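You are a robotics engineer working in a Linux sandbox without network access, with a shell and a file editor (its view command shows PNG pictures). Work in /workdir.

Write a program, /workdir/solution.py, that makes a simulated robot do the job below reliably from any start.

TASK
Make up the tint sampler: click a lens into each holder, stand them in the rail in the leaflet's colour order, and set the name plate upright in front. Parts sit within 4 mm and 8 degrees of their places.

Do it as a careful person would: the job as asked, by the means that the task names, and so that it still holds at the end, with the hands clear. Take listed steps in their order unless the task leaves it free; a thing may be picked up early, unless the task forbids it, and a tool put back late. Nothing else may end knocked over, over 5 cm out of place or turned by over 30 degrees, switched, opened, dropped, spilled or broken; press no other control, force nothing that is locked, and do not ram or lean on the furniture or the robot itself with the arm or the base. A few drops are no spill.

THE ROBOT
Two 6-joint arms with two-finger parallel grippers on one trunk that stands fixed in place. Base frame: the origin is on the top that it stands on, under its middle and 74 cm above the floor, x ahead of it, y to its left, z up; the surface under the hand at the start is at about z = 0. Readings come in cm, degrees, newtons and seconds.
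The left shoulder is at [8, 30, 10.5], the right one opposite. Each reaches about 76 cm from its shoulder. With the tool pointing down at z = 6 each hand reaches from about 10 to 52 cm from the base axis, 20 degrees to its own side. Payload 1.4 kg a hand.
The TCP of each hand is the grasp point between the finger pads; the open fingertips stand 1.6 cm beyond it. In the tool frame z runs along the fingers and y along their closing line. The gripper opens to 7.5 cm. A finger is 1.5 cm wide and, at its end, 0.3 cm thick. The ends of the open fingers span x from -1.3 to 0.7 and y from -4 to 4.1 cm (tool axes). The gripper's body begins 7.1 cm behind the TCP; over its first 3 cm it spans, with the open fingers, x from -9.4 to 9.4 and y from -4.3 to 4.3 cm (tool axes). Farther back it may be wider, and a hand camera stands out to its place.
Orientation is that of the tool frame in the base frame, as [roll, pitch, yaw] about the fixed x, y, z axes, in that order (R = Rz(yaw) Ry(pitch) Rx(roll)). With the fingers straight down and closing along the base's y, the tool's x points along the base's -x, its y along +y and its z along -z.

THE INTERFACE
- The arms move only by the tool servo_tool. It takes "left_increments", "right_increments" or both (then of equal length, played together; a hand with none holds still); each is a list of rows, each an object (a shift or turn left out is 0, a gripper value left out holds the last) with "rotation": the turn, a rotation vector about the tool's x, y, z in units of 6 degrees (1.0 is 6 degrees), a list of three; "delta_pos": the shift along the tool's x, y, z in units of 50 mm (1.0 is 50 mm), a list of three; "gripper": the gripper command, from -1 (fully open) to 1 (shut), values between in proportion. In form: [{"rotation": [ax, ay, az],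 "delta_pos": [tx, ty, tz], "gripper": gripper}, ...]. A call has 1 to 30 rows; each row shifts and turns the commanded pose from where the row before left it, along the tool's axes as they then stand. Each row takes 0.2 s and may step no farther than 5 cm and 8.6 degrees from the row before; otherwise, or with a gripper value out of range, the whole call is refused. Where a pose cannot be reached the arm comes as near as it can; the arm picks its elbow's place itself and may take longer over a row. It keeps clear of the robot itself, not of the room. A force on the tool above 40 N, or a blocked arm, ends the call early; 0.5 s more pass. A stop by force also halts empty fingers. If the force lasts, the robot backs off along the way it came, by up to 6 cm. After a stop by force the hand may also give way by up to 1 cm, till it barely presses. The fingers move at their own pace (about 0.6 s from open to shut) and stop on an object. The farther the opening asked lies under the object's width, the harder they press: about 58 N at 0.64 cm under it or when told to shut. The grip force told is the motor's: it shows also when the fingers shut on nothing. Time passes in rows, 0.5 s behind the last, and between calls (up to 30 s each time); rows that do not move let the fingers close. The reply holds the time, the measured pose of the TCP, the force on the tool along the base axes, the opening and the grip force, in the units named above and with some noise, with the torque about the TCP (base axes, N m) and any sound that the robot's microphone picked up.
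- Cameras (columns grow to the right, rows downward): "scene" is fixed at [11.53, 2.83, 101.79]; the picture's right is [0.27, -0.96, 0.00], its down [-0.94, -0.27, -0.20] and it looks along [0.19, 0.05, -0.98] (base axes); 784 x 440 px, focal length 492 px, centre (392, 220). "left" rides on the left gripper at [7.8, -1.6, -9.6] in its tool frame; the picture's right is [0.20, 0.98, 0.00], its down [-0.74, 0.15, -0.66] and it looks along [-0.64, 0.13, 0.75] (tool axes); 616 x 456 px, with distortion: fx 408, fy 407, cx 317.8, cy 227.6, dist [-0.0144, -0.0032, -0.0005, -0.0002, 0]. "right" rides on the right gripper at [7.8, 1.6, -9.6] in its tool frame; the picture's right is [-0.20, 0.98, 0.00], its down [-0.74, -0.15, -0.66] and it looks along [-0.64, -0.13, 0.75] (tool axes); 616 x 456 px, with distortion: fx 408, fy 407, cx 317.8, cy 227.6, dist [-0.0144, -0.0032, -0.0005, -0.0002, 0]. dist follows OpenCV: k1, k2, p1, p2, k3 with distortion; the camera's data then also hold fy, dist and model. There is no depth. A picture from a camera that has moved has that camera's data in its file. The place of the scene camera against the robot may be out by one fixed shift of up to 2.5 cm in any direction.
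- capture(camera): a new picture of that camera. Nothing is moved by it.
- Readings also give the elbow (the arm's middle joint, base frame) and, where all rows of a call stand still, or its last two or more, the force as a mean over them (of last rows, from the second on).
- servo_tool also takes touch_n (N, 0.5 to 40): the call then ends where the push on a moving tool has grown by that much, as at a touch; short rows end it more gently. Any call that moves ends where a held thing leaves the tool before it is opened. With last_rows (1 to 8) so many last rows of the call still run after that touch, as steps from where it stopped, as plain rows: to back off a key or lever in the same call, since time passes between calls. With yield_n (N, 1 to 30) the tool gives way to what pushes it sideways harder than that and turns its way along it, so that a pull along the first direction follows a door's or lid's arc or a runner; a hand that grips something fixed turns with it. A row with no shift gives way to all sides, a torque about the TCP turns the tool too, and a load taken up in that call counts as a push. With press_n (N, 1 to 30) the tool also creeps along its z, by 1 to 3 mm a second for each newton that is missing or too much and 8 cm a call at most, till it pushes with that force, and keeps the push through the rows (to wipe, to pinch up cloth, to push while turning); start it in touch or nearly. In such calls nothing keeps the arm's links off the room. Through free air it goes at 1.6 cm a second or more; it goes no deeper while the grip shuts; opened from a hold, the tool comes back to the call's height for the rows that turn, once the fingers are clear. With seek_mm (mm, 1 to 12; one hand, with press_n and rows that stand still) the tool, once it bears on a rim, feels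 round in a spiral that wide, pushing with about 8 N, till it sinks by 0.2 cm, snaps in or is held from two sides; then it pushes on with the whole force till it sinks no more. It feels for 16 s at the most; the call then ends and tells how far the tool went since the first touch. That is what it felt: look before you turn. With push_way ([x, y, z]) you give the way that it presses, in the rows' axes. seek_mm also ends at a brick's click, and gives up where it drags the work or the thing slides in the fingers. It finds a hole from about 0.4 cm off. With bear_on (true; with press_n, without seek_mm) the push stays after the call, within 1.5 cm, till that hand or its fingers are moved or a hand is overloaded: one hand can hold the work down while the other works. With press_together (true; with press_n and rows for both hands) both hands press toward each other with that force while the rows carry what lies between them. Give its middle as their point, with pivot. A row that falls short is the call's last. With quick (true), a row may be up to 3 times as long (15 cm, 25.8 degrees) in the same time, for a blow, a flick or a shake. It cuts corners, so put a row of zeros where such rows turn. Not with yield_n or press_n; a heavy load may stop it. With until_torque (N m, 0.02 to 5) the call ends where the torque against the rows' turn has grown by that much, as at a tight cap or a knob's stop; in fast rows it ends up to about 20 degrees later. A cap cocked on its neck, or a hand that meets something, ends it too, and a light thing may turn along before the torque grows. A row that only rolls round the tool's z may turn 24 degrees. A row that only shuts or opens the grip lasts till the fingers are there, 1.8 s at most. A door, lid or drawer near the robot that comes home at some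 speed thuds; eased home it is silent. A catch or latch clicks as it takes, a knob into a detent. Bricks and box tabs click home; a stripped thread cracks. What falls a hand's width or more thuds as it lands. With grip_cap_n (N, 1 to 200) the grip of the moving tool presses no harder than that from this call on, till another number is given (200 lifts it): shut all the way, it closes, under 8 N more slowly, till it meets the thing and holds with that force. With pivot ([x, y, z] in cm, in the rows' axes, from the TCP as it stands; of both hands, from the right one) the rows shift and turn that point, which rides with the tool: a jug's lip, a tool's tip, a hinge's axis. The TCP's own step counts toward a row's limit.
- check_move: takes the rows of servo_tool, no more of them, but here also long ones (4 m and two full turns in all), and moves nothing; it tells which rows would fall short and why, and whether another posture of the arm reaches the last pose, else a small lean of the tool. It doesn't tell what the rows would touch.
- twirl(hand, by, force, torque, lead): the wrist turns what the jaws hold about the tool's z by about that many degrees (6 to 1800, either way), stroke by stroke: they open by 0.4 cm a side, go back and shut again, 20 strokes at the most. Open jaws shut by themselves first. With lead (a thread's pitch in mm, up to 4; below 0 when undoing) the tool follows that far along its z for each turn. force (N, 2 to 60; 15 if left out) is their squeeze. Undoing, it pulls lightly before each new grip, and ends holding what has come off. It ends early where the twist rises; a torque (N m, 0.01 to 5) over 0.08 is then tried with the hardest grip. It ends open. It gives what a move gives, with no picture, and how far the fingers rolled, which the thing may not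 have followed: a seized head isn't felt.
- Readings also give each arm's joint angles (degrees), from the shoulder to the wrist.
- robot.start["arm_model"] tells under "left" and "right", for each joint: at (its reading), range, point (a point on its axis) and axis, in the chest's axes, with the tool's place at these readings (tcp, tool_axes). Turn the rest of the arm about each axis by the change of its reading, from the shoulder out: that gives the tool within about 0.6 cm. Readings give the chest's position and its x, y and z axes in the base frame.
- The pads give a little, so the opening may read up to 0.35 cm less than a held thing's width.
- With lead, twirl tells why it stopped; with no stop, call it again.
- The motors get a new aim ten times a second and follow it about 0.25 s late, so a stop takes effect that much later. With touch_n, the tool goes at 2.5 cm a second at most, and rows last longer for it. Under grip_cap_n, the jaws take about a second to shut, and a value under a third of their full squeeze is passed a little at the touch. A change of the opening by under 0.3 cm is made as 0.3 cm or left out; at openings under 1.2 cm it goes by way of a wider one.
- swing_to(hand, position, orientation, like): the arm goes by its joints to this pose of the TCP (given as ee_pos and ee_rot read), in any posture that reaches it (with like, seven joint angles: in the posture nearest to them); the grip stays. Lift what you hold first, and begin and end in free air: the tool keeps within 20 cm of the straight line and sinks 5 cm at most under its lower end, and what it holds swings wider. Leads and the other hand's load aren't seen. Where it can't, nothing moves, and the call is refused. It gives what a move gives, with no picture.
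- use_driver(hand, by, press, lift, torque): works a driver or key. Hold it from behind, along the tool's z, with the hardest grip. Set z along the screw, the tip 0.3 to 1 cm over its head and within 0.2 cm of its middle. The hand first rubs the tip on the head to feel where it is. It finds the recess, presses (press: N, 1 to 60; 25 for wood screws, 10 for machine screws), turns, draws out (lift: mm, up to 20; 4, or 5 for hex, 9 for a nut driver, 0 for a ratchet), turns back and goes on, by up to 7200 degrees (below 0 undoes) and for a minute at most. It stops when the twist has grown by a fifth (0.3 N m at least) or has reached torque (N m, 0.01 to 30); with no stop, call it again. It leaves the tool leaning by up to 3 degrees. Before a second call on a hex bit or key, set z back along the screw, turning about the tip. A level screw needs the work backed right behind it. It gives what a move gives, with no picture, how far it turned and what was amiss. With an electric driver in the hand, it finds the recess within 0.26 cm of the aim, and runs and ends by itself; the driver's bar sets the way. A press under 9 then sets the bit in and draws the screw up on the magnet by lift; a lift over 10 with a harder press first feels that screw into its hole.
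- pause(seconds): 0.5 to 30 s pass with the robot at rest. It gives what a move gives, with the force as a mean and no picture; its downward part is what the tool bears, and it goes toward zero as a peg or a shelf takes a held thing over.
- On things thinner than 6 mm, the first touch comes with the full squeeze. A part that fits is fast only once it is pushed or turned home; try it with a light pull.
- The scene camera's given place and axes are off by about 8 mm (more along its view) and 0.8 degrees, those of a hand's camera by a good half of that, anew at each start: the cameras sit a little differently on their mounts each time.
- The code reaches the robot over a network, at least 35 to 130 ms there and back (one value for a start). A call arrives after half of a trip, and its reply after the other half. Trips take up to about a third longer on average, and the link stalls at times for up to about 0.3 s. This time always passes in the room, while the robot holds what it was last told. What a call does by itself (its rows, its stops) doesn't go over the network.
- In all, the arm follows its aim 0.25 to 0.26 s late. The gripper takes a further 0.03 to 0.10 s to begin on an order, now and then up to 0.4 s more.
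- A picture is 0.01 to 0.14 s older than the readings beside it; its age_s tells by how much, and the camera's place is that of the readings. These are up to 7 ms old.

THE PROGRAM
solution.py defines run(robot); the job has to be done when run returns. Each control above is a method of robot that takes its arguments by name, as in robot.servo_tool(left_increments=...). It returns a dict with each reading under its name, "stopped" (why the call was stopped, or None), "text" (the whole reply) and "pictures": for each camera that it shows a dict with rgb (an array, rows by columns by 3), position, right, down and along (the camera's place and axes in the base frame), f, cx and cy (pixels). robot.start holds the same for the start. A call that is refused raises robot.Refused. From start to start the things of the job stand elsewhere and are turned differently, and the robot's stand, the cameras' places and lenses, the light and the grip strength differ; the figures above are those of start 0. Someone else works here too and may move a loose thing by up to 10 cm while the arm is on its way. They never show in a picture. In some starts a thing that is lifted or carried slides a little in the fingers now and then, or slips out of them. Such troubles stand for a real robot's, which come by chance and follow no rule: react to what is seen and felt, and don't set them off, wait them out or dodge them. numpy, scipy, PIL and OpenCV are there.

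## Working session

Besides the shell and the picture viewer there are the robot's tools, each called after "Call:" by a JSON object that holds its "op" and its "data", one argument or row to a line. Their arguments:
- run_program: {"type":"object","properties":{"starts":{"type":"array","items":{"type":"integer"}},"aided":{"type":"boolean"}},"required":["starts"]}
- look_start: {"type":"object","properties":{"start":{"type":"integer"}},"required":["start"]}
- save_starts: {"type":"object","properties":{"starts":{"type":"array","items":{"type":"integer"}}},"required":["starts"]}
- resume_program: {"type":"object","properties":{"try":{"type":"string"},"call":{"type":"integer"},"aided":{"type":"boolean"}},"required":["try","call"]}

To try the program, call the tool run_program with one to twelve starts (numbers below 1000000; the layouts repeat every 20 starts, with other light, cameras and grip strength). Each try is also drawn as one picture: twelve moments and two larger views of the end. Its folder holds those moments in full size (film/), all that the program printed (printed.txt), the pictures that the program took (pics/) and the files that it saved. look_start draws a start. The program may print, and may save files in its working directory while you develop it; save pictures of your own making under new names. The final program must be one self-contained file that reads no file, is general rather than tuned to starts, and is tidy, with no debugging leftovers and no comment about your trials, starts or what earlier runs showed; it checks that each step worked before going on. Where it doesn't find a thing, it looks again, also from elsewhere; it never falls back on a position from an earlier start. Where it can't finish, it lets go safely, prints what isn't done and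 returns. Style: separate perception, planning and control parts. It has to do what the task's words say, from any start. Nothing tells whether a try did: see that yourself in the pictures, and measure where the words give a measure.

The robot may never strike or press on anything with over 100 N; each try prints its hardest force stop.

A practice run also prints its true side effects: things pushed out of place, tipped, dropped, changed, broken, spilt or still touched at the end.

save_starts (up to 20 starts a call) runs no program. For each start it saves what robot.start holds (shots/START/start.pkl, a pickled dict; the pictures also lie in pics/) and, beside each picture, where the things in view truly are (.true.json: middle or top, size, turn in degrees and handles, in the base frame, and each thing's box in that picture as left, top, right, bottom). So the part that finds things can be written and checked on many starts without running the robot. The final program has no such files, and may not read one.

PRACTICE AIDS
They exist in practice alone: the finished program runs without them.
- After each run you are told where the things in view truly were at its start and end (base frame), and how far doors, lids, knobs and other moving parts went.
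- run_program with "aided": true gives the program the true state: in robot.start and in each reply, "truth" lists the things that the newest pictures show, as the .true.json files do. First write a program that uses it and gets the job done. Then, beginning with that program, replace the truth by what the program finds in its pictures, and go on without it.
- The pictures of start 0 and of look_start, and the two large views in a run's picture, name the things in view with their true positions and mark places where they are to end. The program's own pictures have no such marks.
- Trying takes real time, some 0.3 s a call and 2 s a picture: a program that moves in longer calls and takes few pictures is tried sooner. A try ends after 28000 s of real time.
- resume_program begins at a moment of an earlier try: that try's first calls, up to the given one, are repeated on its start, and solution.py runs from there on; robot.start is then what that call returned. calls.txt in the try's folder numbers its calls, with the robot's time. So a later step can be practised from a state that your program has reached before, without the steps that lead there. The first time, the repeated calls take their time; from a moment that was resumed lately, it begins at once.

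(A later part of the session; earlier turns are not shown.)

```bash
cd /workdir/dev; cat p4_find.py
```

```text
# ======================================================================================
# Perception: finding things
# ======================================================================================

CHART_CELL = 0.2
CHART_AREA = ((-34.0, 12.0), (-50.0, 50.0))
FIRM_HOLD = (0.03, 0.02, 0.015, 0.3, 0.2, 0.3)
LOOSE_HOLD = (0.4, 0.02, 0.4, 0.5, 6.0, 0.5)


class Sighting:
    """A picture, and the true pose of the camera that took it."""

    def __init__(self, view, camera):
        self.view, self.camera = view, camera

    def read(self, image, points):
        """An image's values where these points are seen; NaN where they are not."""
        pixels = self.view.project(carry(inverse(self.camera), points))
        values = self.view.sample(image, pixels)
        values[~self.view.shows(pixels)] = np.nan
        return values


def level_grid(xs, ys, z):
    return np.stack(np.meshgrid(xs, ys, [z], indexing='ij'), -1)[:, :, 0]


def rough_stand_pose(sightings):
    """Where a pale board with a wooden stand on it, on a wooden table, matches the pictures best."""
    grid = level_grid(np.arange(0.0, 75.0), np.arange(-75.0, 75.0), BOARD_TOP + 0.5)
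    neutral = np.zeros(grid.shape[:2])
    for sighting in sightings:
        colour = sighting.read(cv2.GaussianBlur(sighting.view.smooth, (0, 0), 3), grid) + 5
        near = np.linalg.norm(grid - sighting.camera[:3, 3], axis=-1) < 45
        neutral += near * np.nan_to_num(np.clip((colour[..., 2] / colour[..., 0] - 0.68) / 0.15, -1, 1))
    offsets = level_grid(np.arange(-45.0, 46.0), np.arange(-55.0, 56.0), 0.0)
    best = (-np.inf, None)
    for yaw in range(-24, 25, 3):
        x, y = np.moveaxis(offsets @ turn(Z * yaw), -1, 0)[:2]
        on_board = (np.abs(x + STAND_BEHIND_BOARD_MIDDLE) < BOARD_HALF[0]) & (np.abs(y) < BOARD_HALF[1])
        at_stand = (x > -BASE_HALF[0]) & (np.abs(y) < BASE_HALF[1])
        may_be_leaflet = x > BOARD_HALF[0] - STAND_BEHIND_BOARD_MIDDLE + 3
        weight = 1.0 * (on_board & ~at_stand) + 0.5 * may_be_leaflet
        merit = cv2.filter2D(neutral, -1, weight, borderType=cv2.BORDER_CONSTANT)
        row, column = np.unravel_index(merit.argmax(), merit.shape)
        best = max(best, (merit.max(), flat_pose(*grid[row, column, :2], 0.0, yaw)), key=lambda option: option[0])
    return best[1]


def likely_poses(sighting, shape, z, count):
    """The level poses at this height where the shape's probes show the most contrast, best first."""
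    xs, ys = (np.arange(low, high, CHART_CELL) for low, high in CHART_AREA)
    grid = level_grid(xs, ys, z + shape.probes[0, 0, 2])
    chart = sighting.read(cv2.GaussianBlur(sighting.view.paleness, (0, 0), 1.5), grid)
    seen = np.isfinite(chart)
    if not seen.any():
        return []
    part = np.ix_(seen.any(1), seen.any(0))
    grid, chart = grid[part], chart[part]
    rim = int(np.abs(shape.probes).max() / CHART_CELL) + 8
    padded = np.pad(chart, rim, constant_values=np.nan)
    merit, best_yaw = np.zeros(chart.shape), np.zeros(chart.shape)
    for yaw in shape.yaws:
        total = np.zeros(chart.shape, np.float32)
        for pair in np.round(shape.probes @ turn(Z * yaw).T / CHART_CELL).astype(int) + rim:
            dark, pale = (padded[i:i + chart.shape[0], j:j + chart.shape[1]] for i, j, _ in pair)
            rise = np.clip(pale - dark, -0.5, 0.5)
            np.add(total, rise, out=total, where=np.isfinite(rise))
        best_yaw[total > merit] = yaw
        merit = np.maximum(merit, total)
    merit = cv2.GaussianBlur(merit, (0, 0), 1.0) / len(shape.probes)
    peaks = np.argwhere((merit == ndimage.maximum_filter(merit, 15)) & (merit > 0.12))
    peaks = sorted(map(tuple, peaks), key=lambda peak: -merit[peak])[:count]
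    return [flat_pose(*grid[peak][:2], z, best_yaw[peak]) for peak in peaks]


class Thing(Body):
    """A loose thing.  Its kind tells how many there are, and at which heights they may lie."""

    def __init__(self, shape, frame):
        super().__init__(shape, frame, (0.1, 0.1, 0, 0, 0, 1.0))
        self.tints = []
        self.slot = None
        self.placed = False
        self.lost = False
        self.troubles = 0

    @property
    def tint(self):
        return np.median(self.tints, axis=0)

    def share_in(self, sighting):
        """How much of the thing lies in the free part of a picture."""
        return np.isfinite(sighting.read(sighting.view.paleness, carry(self.frame, self.shape.probes[:, 0]))).mean()

    def stands_out(self, sighting):
        dark, pale = sighting.read(sighting.view.paleness, carry(self.frame, self.shape.probes)).T
        return np.sum(pale - dark > 0.08) > 0.75 * np.isfinite(pale - dark).sum()

    def is_confirmed(self):
        """Whether the latest look showed it where it is believed to be."""
        return not self.lost and self.seen >= 15 and self.support >= 0.6

    def middle(self):
        return carry(self.frame, self.shape.probes[:, 0].mean(0))


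class Lens(Thing):
    name, count, bare = 'lens', SLOTS, LensShape()
    heights = (PEDESTAL_TOP + LENS_THICKNESS / 2, BOARD_TOP + LENS_THICKNESS / 2)
    sure_support = 0.85


class Holder(Thing):
    name, count, bare, filled = 'holder', SLOTS, HolderShape(False), HolderShape(True)
    heights = (BOARD_TOP,)
    sure_support = 0.82
    lens, clicked = None, False


class Plate(Thing):
    name, count, bare = 'name plate', 1, PlateShape()
    heights = (BOARD_TOP,)
    sure_support = 0.75


def things_in(sighting, kind, shape, known):
    """The things of a kind and shape that a picture shows clearly, other than the known bodies."""
    found = []
    reach = (1.2, 1.4, 0, 0, 0, 6) if kind is Plate else (0.6, 0.6, 0, 0, 0, 6)
    for z in kind.heights:
        for frame in likely_poses(sighting, shape, z, kind.count + 2):
            thing = kind(shape, frame)
            if thing.share_in(sighting) < 0.8 or any(is_same_place(thing, other) for other in known):
                continue
            thing.frame = nudged(frame, coarse_nudge(sighting.view, sighting.camera, thing, reach, known))
            for reaches in ((6, 4, 3), (2,)):
                fit_bodies(sighting.view, sighting.camera, None, [thing], reaches, known)
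            if thing.seen >= 25 and thing.support > kind.sure_support and thing.stands_out(sighting):
                found.append(thing)
    distinct = []
    for thing in sorted(found, key=lambda thing: -thing.support):
        if not any(is_same_place(thing, other) for other in distinct):
            distinct.append(thing)
    return distinct


def is_same_place(thing, other):
    return type(thing) is type(other) and np.linalg.norm((thing.frame - other.frame)[:2, 3]) < 3.0


def fit_stand(view, camera, stand):
    """The camera's pose that fits the stand and the board best, from a rough one."""
    certainty = np.diag(np.array([2.0, 2.0, 1.5, 4.0, 4.0, 4.0]) ** -2.0)
    fits = []
    for shift in (np.zeros(3), X, -X, Y, -Y):
        start = shifted(camera, 1.5 * shift)
        start = nudged(start, coarse_shift(view, start, [stand], 60, rolls=(-4, -2, 0, 2, 4)))
        fitted, information = fit_bodies(view, camera, certainty, [stand], (20, 14, 12, 9, 6, 4, 3, 2), start=start)
        fits.append((stand.support, stand.seen, fitted, information))
    return max(fits, key=lambda fit: fit[0])


def fit_camera(view, expected, covariance, bodies, hiders):
    """The camera's pose by the known bodies, and the information about it; None if they do not fit the picture."""
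    fits = []
    for search, rolls, reaches in ((0, (), (8, 5, 3, 2)), (20, (-1, 0, 1), (8, 5, 3, 2)),
                                   (60, (-4, -2, 0, 2, 4), (14, 12, 9, 6, 4, 3, 2))):
        trials = [Body(body.shape, body.frame, body.slack) for body in bodies]
        start = nudged(expected, coarse_shift(view, expected, trials, search, hiders, rolls)) if search else None
        certainty = np.linalg.inv((9 + search) * covariance)
        camera, information = fit_bodies(view, expected, certainty, trials, reaches, hiders, start)
        seen = np.array([body.seen for body in trials])
        fitting = seen * [body.support for body in trials]
        gone = np.argmax((seen - fitting) * [body.slack.any() and body.support < 0.4 for body in trials])
        kept = (np.arange(len(trials)) != gone) | (gone == 0)
        support = fitting.sum() / max(1, seen.sum())
        if fitting[kept].sum() > max(12, 0.65 * seen[kept].sum()):
            fits.append((support - 0.02 * np.sqrt(search / 2), camera, information))
            if support > 0.8:
                break
    return max(fits, key=lambda fit: fit[0])[1:] if fits else None


def tint_of(sighting, thing):
    """How much red, green and blue a lens, loose or in a holder, takes out of the board's white."""
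    radii = (1.5, 1.65, 1.8) if isinstance(thing, Lens) else (0.4, 0.8, 1.2)
    height = 0.0 if isinstance(thing, Lens) else RING_LEDGE
    inside, around = (sighting.read(sighting.view.smooth, carry(thing.frame, points)) for points in (
        np.concatenate([circle(radius, 16)[0] + Z * height for radius in radii]), circle(4.0, 48)[0]))
    around = around[np.isfinite(around[:, 0])]
    palest = around[around.min(1) >= np.percentile(around.min(1), 60)]
    return np.log(np.median(palest, axis=0) + 5) - np.log(np.nanmedian(inside, axis=0) + 5)


def tint_distance(first, second):
    """How unlike two tints are; the hue counts for more than the depth."""
    difference = first - second
    return np.linalg.norm(difference - 0.6 * difference.mean(-1, keepdims=True), axis=-1)


def fit_load(view, mount, load):
    """How a held thing sits in the fingers: as it did, unless the picture shows that it has slid."""
    fits = []
    for slack, search in ((FIRM_HOLD, None), (LOOSE_HOLD, None), (LOOSE_HOLD, (1.0, 0, 0.8, 0, 15, 0))):
        trial = Body(load.shape, load.frame, slack)
        if search:
            trial.frame = nudged(load.frame, coarse_nudge(view, mount, trial, search))
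        for reaches in ((8, 5, 3), (2,)) if slack is LOOSE_HOLD else ((3, 2),):
            fit_bodies(view, mount, None, [trial], reaches)
        fits.append((trial.support - 0.08 * len(fits), trial))
        if trial.support > 0.85:
            break
    return max(fits, key=lambda fit: fit[0])[1]


# ======================================================================================
# Perception: what is known about the bench
# ======================================================================================

class Bench:
    """The stand, the loose things and their props, kept up to date by every look."""

    def __init__(self):
        self.stand = Body(StandShape(), np.eye(4))
        self.things = []
        self.props = []
        self.held = None

    def all(self, kind):
        return [thing for thing in self.things if isinstance(thing, kind)]

    def resting(self):
        return [thing for thing in self.things if thing is not self.held and not thing.lost]

    def bodies(self):
        return [self.stand] + self.resting() + self.props

    def missing(self, kind):
        """How many things of a kind have not been seen yet."""
        inside_holders = sum(holder.lens is not None for holder in self.all(Holder)) if kind is Lens else 0
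        return kind.count - len(self.all(kind)) - inside_holders

    def fill(self, holder, lens):
        self.things.remove(lens)
        holder.lens, holder.shape, holder.tints = lens, Holder.filled, [lens.tint]

    def empty(self, holder):
        holder.lens.lost = True
        self.things.append(holder.lens)
        holder.lens, holder.shape, holder.tints, holder.clicked = None, Holder.bare, [np.zeros(3)], False

    def first_look(self, arm):
        """Tie an arm's estimate to the stand.  False if the picture does not show the stand clearly."""
        support, seen, camera, information = fit_stand(arm.view(), arm.true.camera(), self.stand)
        spread = np.sqrt(np.diag(np.linalg.inv(information + 1e-4 * np.eye(6))))
        if support < 0.78 or seen < 120 or spread[:3].max() > 0.25:
            return False
        arm.true.correct(camera, information)
        return True

    def look(self, arm):
        """Take a picture, learn from it where the arm and the things are, and note what has gone."""
        view = arm.view()
        if arm.load is not None:
            self.watch_load(arm, view)
        things = self.resting()
        fit = fit_camera(view, arm.true.camera(), arm.true.camera_covariance(), [self.stand] + things, self.props)
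        if fit is None:
            return None
        arm.true.correct(*fit)
        sighting = Sighting(view, arm.true.camera())
        frames = [thing.frame for thing in things]
        fit_bodies(view, sighting.camera, None, things, (6, 3, 2), [self.stand] + self.props)
        for thing, frame in zip(things, frames):
            if not thing.is_confirmed():
                thing.frame = frame
                thing.lost = thing.support < 0.35 and thing.seen >= 25 and thing.share_in(sighting) > 0.6
            elif isinstance(thing, Lens) and thing.share_in(sighting) > 0.9:
                thing.tints.append(tint_of(sighting, thing))
        self.search(sighting)
        return sighting

    def watch_load(self, arm, view):
        """Measure how the held thing sits in the fingers, then hide it from the rest of the look."""
        load = fit_load(view, arm.true.mount, arm.load)
        arm.load.support = load.support
        if load.support > 0.5:
            arm.load.frame = load.frame
        for solid in load.shape.solids:
            view.block(carry(inverse(arm.true.mount) @ arm.load.frame, solid.corners))

    def search(self, sighting):
        """Take in the lost things, and those not seen before, that a picture shows."""
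        for kind in (Holder, Lens, Plate):
            wanted = [thing.shape for thing in self.all(kind) if thing.lost] + [kind.bare] * self.missing(kind)
            for shape in dict.fromkeys(wanted):
                for thing in things_in(sighting, kind, shape, self.bodies()):
                    if kind is not Plate:
                        thing.tints.append(tint_of(sighting, thing))
                    if not self.recognise(thing) and self.missing(kind):
                        self.admit(thing)

    def recognise(self, found):
        """Give a lost thing the place of this one, if it looks the same."""
        def unlikeness(thing):
            return tint_distance(thing.tint, found.tint) if thing.tints else 0.0

        lost = [thing for thing in self.all(type(found)) if thing.lost and unlikeness(thing) < 0.45]
        if lost:
            thing = min(lost, key=lambda thing: 30 * unlikeness(thing) + np.linalg.norm(thing.middle() - found.middle()))
            thing.frame, thing.slack, thing.seen, thing.support = found.frame, found.slack, found.seen, found.support
            thing.lost = thing.placed = False
        return bool(lost)

    def admit(self, thing):
        """Take in a new thing, and the prop that it comes on."""
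        self.things.append(thing)
        foot = thing.frame @ pose(place=Z * (BOARD_TOP - thing.frame[2, 3]))
        if isinstance(thing, Lens) and thing.frame[2, 3] > PEDESTAL_TOP:
            self.props.append(Body(PropShape(disc(PEDESTAL_RADIUS, 0.0, PEDESTAL_TOP - BOARD_TOP)), foot))
        if isinstance(thing, Plate):
            corners = box_corners(*np.outer(REST_HALF, (-1, 1)), (0.0, REST_HEIGHT))
            self.props.append(Body(PropShape(Solid(corners)), foot))
```

```bash
cd /workdir/dev; cat p5_leaflet.py p6_plan.py p65_moves.py
```

```text
# ======================================================================================
# Perception: reading the leaflet
# ======================================================================================

PAGE_CELL = 0.12
PAGE_FOOT = np.array([19.0, 0.0, 0.0])
PAGE_UP = unit([0.35, 0.0, 1.0])

# Where a drawn holder that stands in the rail has bare paper and where ink: down and right of the
# middle of its lens, in units of the holders' spacing.
PAPER_PROBES = np.array([(-0.72, 0.0), (-0.6, -0.5), (-0.5, 0.5), (0.5, -0.56), (0.62, 0.44)])
INK_PROBES = np.array([(0.0, 0.0), (-0.25, 0.0), (0.25, 0.0), (0.0, -0.25), (0.0, 0.25), (1.2, -0.1)])


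def moved_copies(chart, offsets):
    """For each offset, the chart's values that far down and right of every cell."""
    rim = np.abs(offsets).max()
    padded = np.pad(chart, rim, constant_values=np.nan)
    return np.array([padded[i:i + chart.shape[0], j:j + chart.shape[1]] for i, j in offsets + rim])


def drawn_row(paleness):
    """The cells of the lenses, from left to right, in the drawing of the finished rail, and their spacing."""
    best = (0.15, None, None)
    for spacing in np.geomspace(1.25, 2.7, 20) / PAGE_CELL:
        paper, ink = (moved_copies(paleness, np.round(spacing * probes).astype(int))
                      for probes in (PAPER_PROBES, INK_PROBES))
        likeness = np.nan_to_num(np.sort(paper, axis=0)[1] - ink.max(0)) * np.isfinite(paper).all(0)
        nearby = cv2.dilate(likeness, np.ones((3, 3)))
        for slope in np.arange(-0.1, 0.31, 0.04):
            offsets = np.round(np.outer(np.arange(SLOTS) - SLOTS // 2, (slope, 1)) * spacing).astype(int)
            row = moved_copies(nearby, offsets)
            merit = np.nan_to_num(np.minimum(2 * row.min(0), row.mean(0)))
            middle = np.unravel_index(merit.argmax(), merit.shape)
            best = max(best, (merit[middle], offsets + middle, spacing), key=lambda option: option[0])
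    return best[1:]


def leaflet_tints(sighting):
    """The tints of the finished sampler in the leaflet, from left to right; None if the picture does not show them."""
    down, right = np.meshgrid(np.arange(-22.0, 4.0, PAGE_CELL), np.arange(-28.0, 28.0, PAGE_CELL), indexing='ij')
    page = np.log(sighting.read(sighting.view.smooth, PAGE_FOOT - down[..., None] * PAGE_UP - right[..., None] * Y) + 5)
    cells, spacing = drawn_row(cv2.GaussianBlur(page.min(2), (3, 3), 0))
    if cells is None:
        return None
    paper = np.nanmedian([page[i - int(0.85 * spacing), j] for i, j in cells], axis=0)
    return np.array([paper - np.nanmedian(page[i - 2:i + 3, j - 2:j + 3], axis=(0, 1)) for i, j in cells])


def slots_by_colour(tints, printed):
    """The slot that each tint has among the printed ones, or None if that is in doubt."""
    unlike = tint_distance(np.array(tints)[:, None], printed[None])
    lenses, slots = linear_sum_assignment(unlike)
    matched = unlike[:, slots]
    swaps = matched + matched.T - matched.diagonal()[:, None] - matched.diagonal()[None]
    return slots if swaps[~np.eye(len(slots), dtype=bool)].min() > 0.2 and matched.diagonal().max() < 0.58 else None


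# ======================================================================================
# Planning: postures and routes
# ======================================================================================

DOWN = np.diag([-1.0, 1.0, -1.0])
LANE_X = -7.4
SHOULDER_HEIGHT = 10.5


def tool_pose(place, yaw=0.0, pitch=0.0):
    """Fingers down, then leaning forward by the pitch, then turned by the yaw."""
    return pose(turn(Z * yaw) @ turn(-Y * pitch) @ DOWN, place)


def bearing(arm, place):
    """The yaw of a place as seen from an arm's shoulder, and its distance."""
    offset = (place - arm.true.foot[:3, 3])[:2]
    return float(np.degrees(np.arctan2(offset[1], offset[0]))), float(np.linalg.norm(offset))


def strain_of(arm, joints):
    """How awkward a posture is: near a joint's end or near the arm's own shoulder.  Infinite if too much so."""
    chain = arm.chain
    tool = shifted(chain.forward(joints)[0], -chain.shoulder)
    camera = (tool @ arm.true.mount)[:3, 3]
    room = np.linalg.norm(camera - Z * min(camera[2], SHOULDER_HEIGHT))
    margin = min(chain.margin(joints), (joints[2] - chain.limits[2, 0]) / 3)
    if margin < 2.5 or room < 9.6 or np.linalg.norm(tool[:2, 3]) < 13.5:
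        return np.inf
    return (max(0.0, 10 - margin) / 5) ** 2 + max(0.0, 11 - room) ** 2


def posture_for(arm, tool):
    """Joint angles that put the tool there, and their strain."""
    yaw, distance = bearing(arm, tool[:3, 3])
    if not 12 < distance < 68:
        return None, np.inf
    guess = arm.chain.home.copy()
    guess[0] += yaw - yaw_of(arm.true.foot)
    guess[5] += wrapped(yaw - yaw_of(tool[:, 1:]) + 90)
    joints = solve_joints(arm.true.tool_and_slopes, tool, guess)
    return joints, np.inf if joints is None else strain_of(arm, joints)


def distance_to(points, bodies):
    least = np.inf
    for body in bodies:
        own = carry(inverse(body.frame), points)
        least = min([least] + [solid.distance(own) for solid in body.shape.solids])
    return least


def clearance(points, bodies):
    """How far these points keep from the bodies, the board and the leaflet's side of the table."""
    behind_board = BOARD_HALF[0] - STAND_BEHIND_BOARD_MIDDLE + 3.0
    return min(points[:, 2].min() - BOARD_TOP, (behind_board + 0.3 * points[:, 2] - points[:, 0]).min(),
               distance_to(points, bodies))


def load_points(load):
    if load is None:
        return np.zeros((0, 3))
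    corners = np.concatenate([solid.corners for solid in load.shape.solids])
    return carry(load.frame, np.r_[corners, [corner + (other - corner) * share for corner, other in
                                             zip(corners[:4], corners[4:8]) for share in (0.25, 0.5, 0.75)]])


def leg_between(arm, first, second, pace):
    """Postures that take the tool straight from one posture's place to another's, or None."""
    start, end = (arm.true.tool_and_slopes(joints)[0] for joints in (first, second))
    count = int(max(1, np.ceil(np.linalg.norm((end - start)[:3, 3]) / pace), np.ceil(np.abs(second - first).max() / 6)))
    postures = []
    for share in np.arange(1, count + 1) / count:
        guess = first + share * (second - first)
        tool = pose(arm.true.tool_and_slopes(guess)[0][:3, :3], (start + share * (end - start))[:3, 3])
        joints = solve_joints(arm.true.tool_and_slopes, tool, guess)
        if joints is None or arm.chain.margin(joints) < 1.0:
            return None
        postures.append(joints)
    return postures


def route_to(arm, target, bodies, gap, pace=1.6):
    """Postures that lead to the target clear of everything.  A load goes low, and round the stand if it can."""
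    start = arm.tool()
    points = np.r_[hand_points(gap), load_points(arm.load)]
    ends = [clearance(carry(tool, points), bodies) for tool in (start, target)]

    def is_clear(joints):
        tool = arm.true.tool_and_slopes(joints)[0]
        needed = [room - 0.1 + 0.25 * np.linalg.norm((tool - end)[:3, 3]) for room, end in zip(ends, (start, target))]
        near_start = np.abs(joints - arm.true.joints).max() < 10
        return (near_start or strain_of(arm, joints) < np.inf) and \
            clearance(carry(tool, points), bodies) > min([1.2] + needed)

    def cost(keys):
        places = np.array([key[:3, 3] for key in keys])
        along = np.concatenate([np.linspace(first, second, 8) for first, second in zip(places, places[1:])])
        over_stand = np.mean((along[:, 0] > -BASE_HALF[0] - 2) & (np.abs(along[:, 1]) < BASE_HALF[1] + 2))
        return np.linalg.norm(np.diff(places, axis=0), axis=1).sum() + 150 * over_stand * (arm.load is not None)

    options = []
    for height, lane in itertools.product((0.0, 7.0, 9.0, 12.0), (None, LANE_X, 2 * LANE_X)):
        first, last = (shifted(end, Z * max(0.0, height - end[2, 3])) for end in (start, target))
        vias = [] if lane is None else [shifted(end, X * min(0.0, lane - end[0, 3])) for end in (first, last)]
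        options.append([start, first] + vias + [last, target])
    for keys in sorted(options, key=cost):
        route = [arm.true.joints]
        for before, key in zip(keys, keys[1:]):
            if np.abs(key - before).max() > 1e-6:
                joints = posture_for(arm, key)[0]
                leg = None if joints is None else leg_between(arm, route[-1], joints, pace)
                if leg is None or not all(map(is_clear, leg)):
                    break
                route += leg + leg[-1:]
        else:
            return route[1:-1] or route
    raise Trouble(f'the {arm.side} arm has no clear way to {target[:3, 3].round(1)}')


def viewpoint(arm, place, bodies, swing=0.0, distance=12.0):
    """A pose from which the arm's camera has this place in the free part of its picture, or None."""
    yaw = bearing(arm, place)[0]
    for pitch, extra in itertools.product((0, 10, -10, 25, 40), (0, 30, -30, 60, -60)):
        tool = tool_pose(place, yaw + swing + extra, pitch) @ pose(place=(2.2, 0.0, -distance))
        points = carry(tool, np.r_[hand_points(0.0), load_points(arm.load)])
        if posture_for(arm, tool)[1] < 2 and clearance(points, bodies) > 2:
            return tool
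    return None


# ======================================================================================
# Planning: grips, and who takes what where
# ======================================================================================

Hold = namedtuple('Hold', 'open_gap held_gaps release_gap')
HOLDS = {Lens: Hold(6.0, (3.6, 4.3), 5.2), Holder: Hold(3.2, (1.0, 1.55), 2.6), Plate: Hold(3.0, (0.08, 0.45), 1.6)}

# A move takes a thing, seen as turned by the spin, with the grip (the tool's pose in the thing's frame) to the goal.
Move = namedtuple('Move', 'cost arm spin grip goal')
NO_MOVE = Move(np.inf, None, None, None, None)

PITCH_COSTS = {0: 0.0, -10: 0.3, 10: 0.4, 20: 1.5, -20: 2.5, 30: 4.0}
HOVER = 3.0
SLOT_ENTRY = 3.4
LENS_DROP = pose(place=(0.0, 0.0, HOLDER_THICKNESS + 0.51))
LENS_TOP = HOLDER_THICKNESS + 0.2
HANDLE_GRIP = 4.2 - HANDLE_END
PLATE_GOAL = flat_pose(PLATE_SLOT_X, 0.0, BASE_TOP, 90.0)

# How a thing goes into its slot, in its own axes: its lean, the way down, and the offsets that it passes through.
# A holder leans so that the end of its handle runs down the back wall.
FOOT_TO_WALL = pose(place=-X * HANDLE_END) @ pose(turn(-Y * 1.2)) @ pose(place=X * HANDLE_END)
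INSERTIONS = {Holder: (FOOT_TO_WALL, -X, np.array([(SLOT_ENTRY, 0, 0.15), (2.3, 0, 0.08), (0.0, 0, -0.15)])),
              Plate: (np.eye(4), -Z, np.array([(0, 0, PLATE_BOX_TOP - BASE_TOP + 0.3), (0, 0, 0.0)]))}


def slot_goal(index):
    return pose(np.c_[SLOT_UP, Y, SLOT_OUT], in_rail(SLOT_FLOOR + HANDLE_END, BACK_WALL_FACE, slot_y(index)))


def pinch(place, depth, pitch, yaw=0.0):
    """The tool's pose with the middle of its pads at this place, and its fingertips so far below."""
    pad = carry(tool_pose((0, 0, 0), 0.0, pitch), polygon(PAD_OUTLINE, 0.02, closed=False)[0])
    level = pad[:, 2].min() + depth
    below = pad[pad[:, 2] <= level, 0]
    return flat_pose(*place, yaw) @ tool_pose((-(below.min() + below.max()) / 2, 0.0, -level), 0.0, pitch)


def grips_for(thing):
    """The ways to take a thing, each with its cost."""
    if isinstance(thing, Lens):
        depth = min(0.43, thing.frame[2, 3] - BOARD_TOP)
        return [(cost * 0.43 / depth, pinch((0, 0, 0), depth, pitch)) for pitch, cost in PITCH_COSTS.items()]
    if isinstance(thing, Holder):
        return [(cost + yaw / 180, pinch((HANDLE_GRIP, 0, HANDLE_TOP), 0.62, pitch, yaw))
                for pitch, cost in PITCH_COSTS.items() for yaw in (0, 180)]
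    return [(cost / 2 + abs(along) / 4, pinch((along, 0, PLATE_HEIGHT), 1.6, pitch))
            for pitch, cost in PITCH_COSTS.items() for along in (0.0, -2.0, 2.0, -4.0, 4.0)]


def way_in(frame):
    """The straight steps, in its own axes, that a thing goes back along to come to this place."""
    is_in_rail = frame[2, 0] > 0.5
    return [Z * HOVER, X * SLOT_ENTRY] if is_in_rail else [Z * HOVER]


def hover_over(frame):
    return frame @ pose(place=sum(way_in(frame)))


class Planner:
    def __init__(self, arms, bench):
        self.arms, self.bench = arms, bench
        self.strains = {}

    def strain(self, arm, tool):
        key = (arm.side, *np.round(tool[:3] * [10, 10, 10, 1]).ravel())
        if key not in self.strains:
            self.strains[key] = posture_for(arm, tool)[1]
        return self.strains[key]

    def effort(self, arm, frame, grip, gap, others):
        """The strain of gripping so at this place and over it; infinite if the fingers have no room."""
        strain = self.strain(arm, frame @ grip)
        if strain < np.inf:
            strain += self.strain(arm, hover_over(frame) @ grip)
        if strain < np.inf and clearance(carry(frame @ grip, hand_points(gap + 0.4)), others) < -0.05:
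            return np.inf
        return strain

    def easiest_spin(self, arm, kind, frame, grip, gap, others):
        """The least effort over the turns that leave a thing the same, and that turn."""
        if kind is Lens:
            ahead = bearing(arm, frame[:3, 3])[0] - yaw_of(frame)
            spins = [(abs(extra) / 100, ahead + extra) for extra in (0, 30, -30, 60, -60, 90, -90)]
        else:
            spins = [(0.0, 0.0), (3.0, 180.0)] if kind is Plate else [(0.0, 0.0)]
        best = (np.inf, None)
        for cost, yaw in spins:
            if cost < best[0]:
                spin = flat_pose(0, 0, 0, yaw)
                cost += self.effort(arm, frame @ spin, grip, gap, others)
                best = min(best, (cost, spin), key=lambda option: option[0])
        return best

    def move(self, thing, goal, start=None):
        """The easiest way to bring a thing, from where it is or from this start, to the goal in one grip."""
        start = thing.frame if start is None else start
        kind, hold = type(thing), HOLDS[type(thing)]
        others = [body for body in self.bench.bodies() if body is not thing]
        best = NO_MOVE
        if thing is self.bench.held and start is thing.frame:
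            arm = next(arm for arm in self.arms if arm.load is not None)
            putting, turned = self.easiest_spin(arm, kind, goal, inverse(arm.load.frame), hold.release_gap, others)
            return Move(putting, arm, None, None, goal @ turned) if putting < np.inf else best
        for arm, (cost, grip) in itertools.product(self.arms, grips_for(thing)):
            distances = [bearing(arm, frame[:3, 3])[1] for frame in (start, goal)]
            cost += sum(distances) / 200
            if cost < best.cost and distances[0] < 60:
                taking, spin = self.easiest_spin(arm, kind, start, grip, hold.open_gap, others)
                if cost + taking < best.cost:
                    putting, turned = self.easiest_spin(arm, kind, goal, grip, hold.release_gap, others)
                    if cost + taking + putting < best.cost:
                        best = Move(cost + taking + putting, arm, spin, grip, goal @ turned)
        return best

    def free_places(self, thing):
        """Poses in which a thing can lie on the board well clear of all else, the nearest first."""
        others = [body for body in self.bench.bodies() if body is not thing]
        outline = thing.shape.probes[:, 1]
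        yaws = (0, 75, -75, 105, -105) if isinstance(thing, Holder) else (0,)
        middle = pose(place=-thing.shape.probes[:, 0].mean(0) * [1, 1, 0])
        places = [flat_pose(x, y, thing.heights[-1], yaw) @ middle
                  for x in (-11.0, -14.0, -17.0) for y in np.arange(-32.0, 33.0, 4.0) for yaw in yaws]
        for frame in sorted(places, key=lambda frame: np.linalg.norm((frame - thing.frame)[:2, 3])):
            points = carry(frame, outline)
            if points[:, 0].min() > -BOARD_HALF[0] - STAND_BEHIND_BOARD_MIDDLE and distance_to(points, others) > 0.8:
                yield frame

    def next_move(self, thing, goal):
        """The move to the goal, or else to a free place from which there is one; and whether it is the last."""
        direct = self.move(thing, goal)
        best = (direct.cost, direct)
        if not isinstance(thing, Plate):
            for frame in self.free_places(thing):
                if best[0] < 9.0:
                    break
                onward = self.move(thing, goal, frame)
                first = self.move(thing, frame) if onward.cost + 5 < best[0] else NO_MOVE
                best = min(best, (5 + first.cost + onward.cost, first), key=lambda option: option[0])
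        if best[0] == np.inf:
            raise Trouble(f'no arm can bring the {thing.name} to its place')
        return best[1], best[1] is direct

    def pairs(self, lenses, holders):
        """Which lens goes into which holder, so that both it and the holder are easy to bring; easiest first."""
        costs = np.array([[min(20.0, self.move(lens, holder.frame @ LENS_DROP).cost)
                           + min(8.0, self.move(holder, slot_goal(lens.slot)).cost) for holder in holders] for lens in lenses])
        chosen = sorted(zip(*linear_sum_assignment(costs)), key=lambda pair: costs[pair])
        return [(lenses[i], holders[j]) for i, j in chosen]

    def press(self, holder):
        """The arm to press on the middle of the holder's lens, the holder, and the tool's pose on it."""
        options = []
        for arm, (pitch, cost) in itertools.product(self.arms, PITCH_COSTS.items()):
            grip = pinch((0, 0, 0), 0.02, pitch)
            others = [body for body in self.bench.bodies() if body is not holder]
            top = holder.frame @ pose(place=Z * LENS_TOP)
            effort, spin = self.easiest_spin(arm, Lens, top, grip, 0.0, others)
            if effort < np.inf:
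                cost += effort + bearing(arm, top[:3, 3])[1] / 100 + 1.0 * arm.parked
                options.append((cost, arm, holder, pose(place=Z * LENS_TOP) @ spin @ grip))
        if not options:
            raise Trouble('no arm can press on the lens')
        return min(options, key=lambda option: option[0])[1:]
```

```bash
cd /workdir/dev; cat p7_control.py
```

```text
# ======================================================================================
# Control: moving an arm
# ======================================================================================

WIDEST_GAP = 7.5
PAD_GIVE = 0.05
ROWS_A_CALL = 30
FINE = (0.05, 0.05, 0.05, 0.7, 0.7, 0.7)
FAIR = (0.12, 0.12, 0.12, 1.2, 1.2, 1.2)
GRIPPING = (0.1, 0.1, 0.06, 1.0, 1.0, 1.2)
JOINT_STIFFNESS = np.array([1.4, 1.4, 1.4, 0.175, 0.175, 0.175])  # N m a degree


class Trouble(Exception):
    """A step could not be done."""


def read_pose(reply, side):
    return pose(Rotation.from_euler('xyz', reply[side + '_ee_rot'], degrees=True).as_matrix(), reply[side + '_ee_pos'])


def rows_between(first, second, longest=4.8, widest=8.2):
    """Rows of the servo tool that lead from one commanded pose to another."""
    step = step_between(first, second)
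    count = int(max(1, np.ceil(np.linalg.norm(step[:3]) / longest), np.ceil(np.linalg.norm(step[3:]) / widest)))
    return [{'delta_pos': (turn(step[3:] * i / count).T @ step[:3] / count / 5).tolist(),
             'rotation': (step[3:] / count / 6).tolist()} for i in range(count)]


class Friction:
    """How far each joint trails its command, and what kick frees it for a small step."""

    WIDTH = np.array([0.42, 1.08, 1.0, 0.68, 0.65, 0.58])
    LATE_ROWS = np.array([0.0, 0.0, 0.0, 1.2, 1.2, 1.2])
    SCATTER = 0.1
    KICK_YIELD = np.array([0.3, 0.35, 0.55, 0.4, 0.3, 0.35])
    LARGEST_KICK = 0.5

    def __init__(self):
        self.values = np.c_[np.zeros(6), self.WIDTH]
        self.covariance = np.tile(np.diag([0.2, 0.12]) ** 2, (6, 1, 1))
        self.breakaway = np.tile([0.2, 0.6, 0.4, 0.3, 0.55, 0.3], (2, 1)).T

    def lead(self, way):
        return self.values[:, 0] + self.values[:, 1] * way

    def kick(self, change):
        """The lead that, kept up for one row, moves each joint by this much."""
        way = np.sign(change)
        return self.lead(way) + way * self.breakaway[range(6), (way > 0).astype(int)] + change / self.KICK_YIELD

    def doubt(self, degrees):
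        self.covariance += np.diag([degrees, degrees / 2]) ** 2

    def learn_lead(self, way, lead):
        self.doubt(0.05)
        for j in np.flatnonzero(way):
            slope = np.array([1.0, way[j]])
            spread = self.covariance[j] @ slope
            gain = spread / (slope @ spread + 0.18 ** 2)
            self.values[j] += gain * np.clip(lead[j] - slope @ self.values[j], -0.6, 0.6)
            self.covariance[j] -= np.outer(gain, spread)

    def learn_kick(self, asked, moved):
        for j in np.flatnonzero(asked):
            way = np.sign(asked[j])
            lacking = np.clip(way * (asked[j] - moved[j]) / self.KICK_YIELD[j], -0.6, 0.6)
            self.breakaway[j, int(way > 0)] += 0.45 * lacking
        self.breakaway = np.clip(self.breakaway, -0.3, 1.5)


class Arm:
    """One arm.  Its targets are true poses of the tool."""

    def __init__(self, robot, side):
        self.robot, self.side = robot, side
        self.outward = 1 if side == 'left' else -1
        self.chain = Chain(robot.start, side)
        self.command = read_pose(robot.start, side)
        self.true = TrueArm(self.chain, inverse(self.command) @ stated_camera_pose(robot.start['pictures'][side]))
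        self.friction = Friction()
        self.aim = self.chain.home
        self.load = None
        self.parked = True
        self.heard = ''
        self.note(robot.start)

    def note(self, reply):
        coarse = np.array(reply[self.side + '_joint angles'])[self.chain.moving]
        fine = solve_joints(self.chain.tool_and_slopes, read_pose(reply, self.side), coarse)
        self.true.follow(coarse if fine is None else fine)
        self.gap = reply[self.side + '_finger_gap']
        self.force = np.array(reply.get(self.side + '_mean force', reply[self.side + '_force']))
        self.heard += str(reply.get('heard', ''))

    def tool(self):
        return self.true.tool()

    def send(self, aims, rest=0, gap=None):
        """Command joint angles, a row each, then rest for some rows."""
        rows = []
        for aim in aims:
            command = self.chain.forward(aim)[0]
            rows += rows_between(self.command, command)
            self.command, self.aim = command, aim
        rows += [{} for _ in range(rest)]
        if gap is not None:
            rows[0]['gripper'] = float(np.clip(1 - 2 * gap / WIDEST_GAP, -1, 1))
        for first in range(0, len(rows), ROWS_A_CALL):
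            reply = self.robot.servo_tool(**{self.side + '_increments': rows[first:first + ROWS_A_CALL]})
            self.note(reply)
            if reply['stopped'] or 'out of reach' in reply['text']:
                self.aim, self.command = self.true.joints, read_pose(reply, self.side)
                self.friction.doubt(0.7)
                raise Trouble(f"the {self.side} arm stopped: {reply['stopped'] or 'it fell short'}")

    def relax(self):
        """Give the command under which friction holds each joint best where it is."""
        self.send([self.true.joints + self.friction.lead(0)])

    def set_gap(self, gap):
        self.relax()
        self.send([], 3, gap)

    def follow(self, route, rest=2, gap=None, free=True):
        """Go through joint angles, a row each, leading every joint by its friction and its lateness."""
        route = [self.true.joints] + list(route)
        ways = np.clip(np.diff(route, axis=0) / 0.03, -1, 1)
        aims = np.array([self.true.motor_angles(joints) + self.friction.lead(way)
                         for joints, way in zip(route, np.r_[ways[:1], ways])])
        rows = np.arange(len(aims))
        aims = np.array([np.interp(rows + late, rows, aim) for aim, late in zip(aims.T, Friction.LATE_ROWS)]).T
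        self.send(aims, rest, gap)
        if free and rest:
            moving = np.abs(route[-1] - route[max(0, len(route) - 5)]) > 0.8
            self.friction.learn_lead(np.trunc(ways[-1]) * moving, self.aim - self.true.joints)

    def joints_for(self, tool, guess):
        joints = solve_joints(self.true.tool_and_slopes, tool, guess)
        if joints is None or self.chain.margin(joints) < 1.0:
            raise Trouble(f'the {self.side} arm cannot reach {tool[:3, 3].round(1)}')
        return joints

    def slide(self, target, pace=0.5, gap=None, free=True):
        """Go straight to the target, by so many cm a row."""
        start, route = self.tool(), [self.true.joints]
        step = step_between(start, target)
        count = int(max(1, np.ceil(np.linalg.norm(step[:3]) / pace), np.ceil(np.linalg.norm(step[3:]) / pace / 2.5)))
        for i in range(count):
            route.append(self.joints_for(nudged(start, step * (i + 1) / count), route[-1]))
        self.follow(route[1:], 2, gap, free)

    def settle(self, target, tolerance=FINE, tries=12):
        """Nudge single joints till the tool is within the tolerance, given along and about its axes."""
        tolerance = np.array(tolerance)
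        for attempt in range(tries + 1):
            tool, slopes = self.true.tool_and_slopes(self.true.joints)
            error = step_between(tool, target) / tolerance
            if np.abs(error).max() <= 1 or attempt == tries:
                return np.abs(error).max()
            before = self.true.joints
            change = self.true.motor_angles(before + best_nudge(slopes / tolerance[:, None], error)) - before
            kicked = np.abs(change) < Friction.LARGEST_KICK
            way = np.sign(change) * ~kicked
            last = before + change * ~kicked + self.friction.lead(way)
            self.send([np.where(kicked, before + self.friction.kick(change), last), last], int(way.any()))
            self.friction.learn_lead(way, self.aim - self.true.joints)
            self.friction.learn_kick(change * kicked, self.true.joints - before)

    def press(self, target, point, force):
        """Aim at the target, and beyond it by what makes this point of the tool push with the force."""
        joints = self.joints_for(target, self.true.joints)
        tool, axes, points = self.chain.forward(joints)
        own_force = tool[:3, :3] @ target[:3, :3].T @ force
        torques = (axes * np.cross(carry(tool, point) - points, own_force)).sum(1) / 100
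        yields = torques / JOINT_STIFFNESS
        aim = joints + yields + self.friction.lead(np.clip(yields / 0.5, -1, 1))
        self.send([(self.aim + aim) / 2, aim], 2)

    def picture(self):
        return self.robot.capture(camera=self.side)['pictures'][self.side]

    def view(self):
        view = View(self.picture())
        block_fingers(view, self.true.mount, self.gap)
        return view

    def find_own_camera(self):
        """Measure the camera's place on the hand by the fingers.  False if they do not show clearly."""
        pictures = []
        for gap, squeeze in ((WIDEST_GAP, 0.0), (0.0, PAD_GIVE)):
            self.set_gap(gap)
            pictures.append((self.picture(), self.gap - squeeze))
        mount, support = fit_mount(pictures, self.true.mount)
        if support > 0.75:
            self.true.mount = mount
        return support > 0.75


def best_nudge(slopes, error):
    """The turn of some joints that should leave the least error, given that each one slips a little."""
    best = (np.inf, None)
    for chosen in itertools.product((False, True), repeat=6):
        if any(chosen):
            used = slopes[:, chosen]
            change = np.zeros(6)
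            change[list(chosen)] = np.linalg.lstsq(used, error, rcond=None)[0]
            cost = np.sum((error - slopes @ change) ** 2) + Friction.SCATTER ** 2 * np.sum(used ** 2)
            best = min(best, (cost, change), key=lambda option: option[0])
    return best[1]
```

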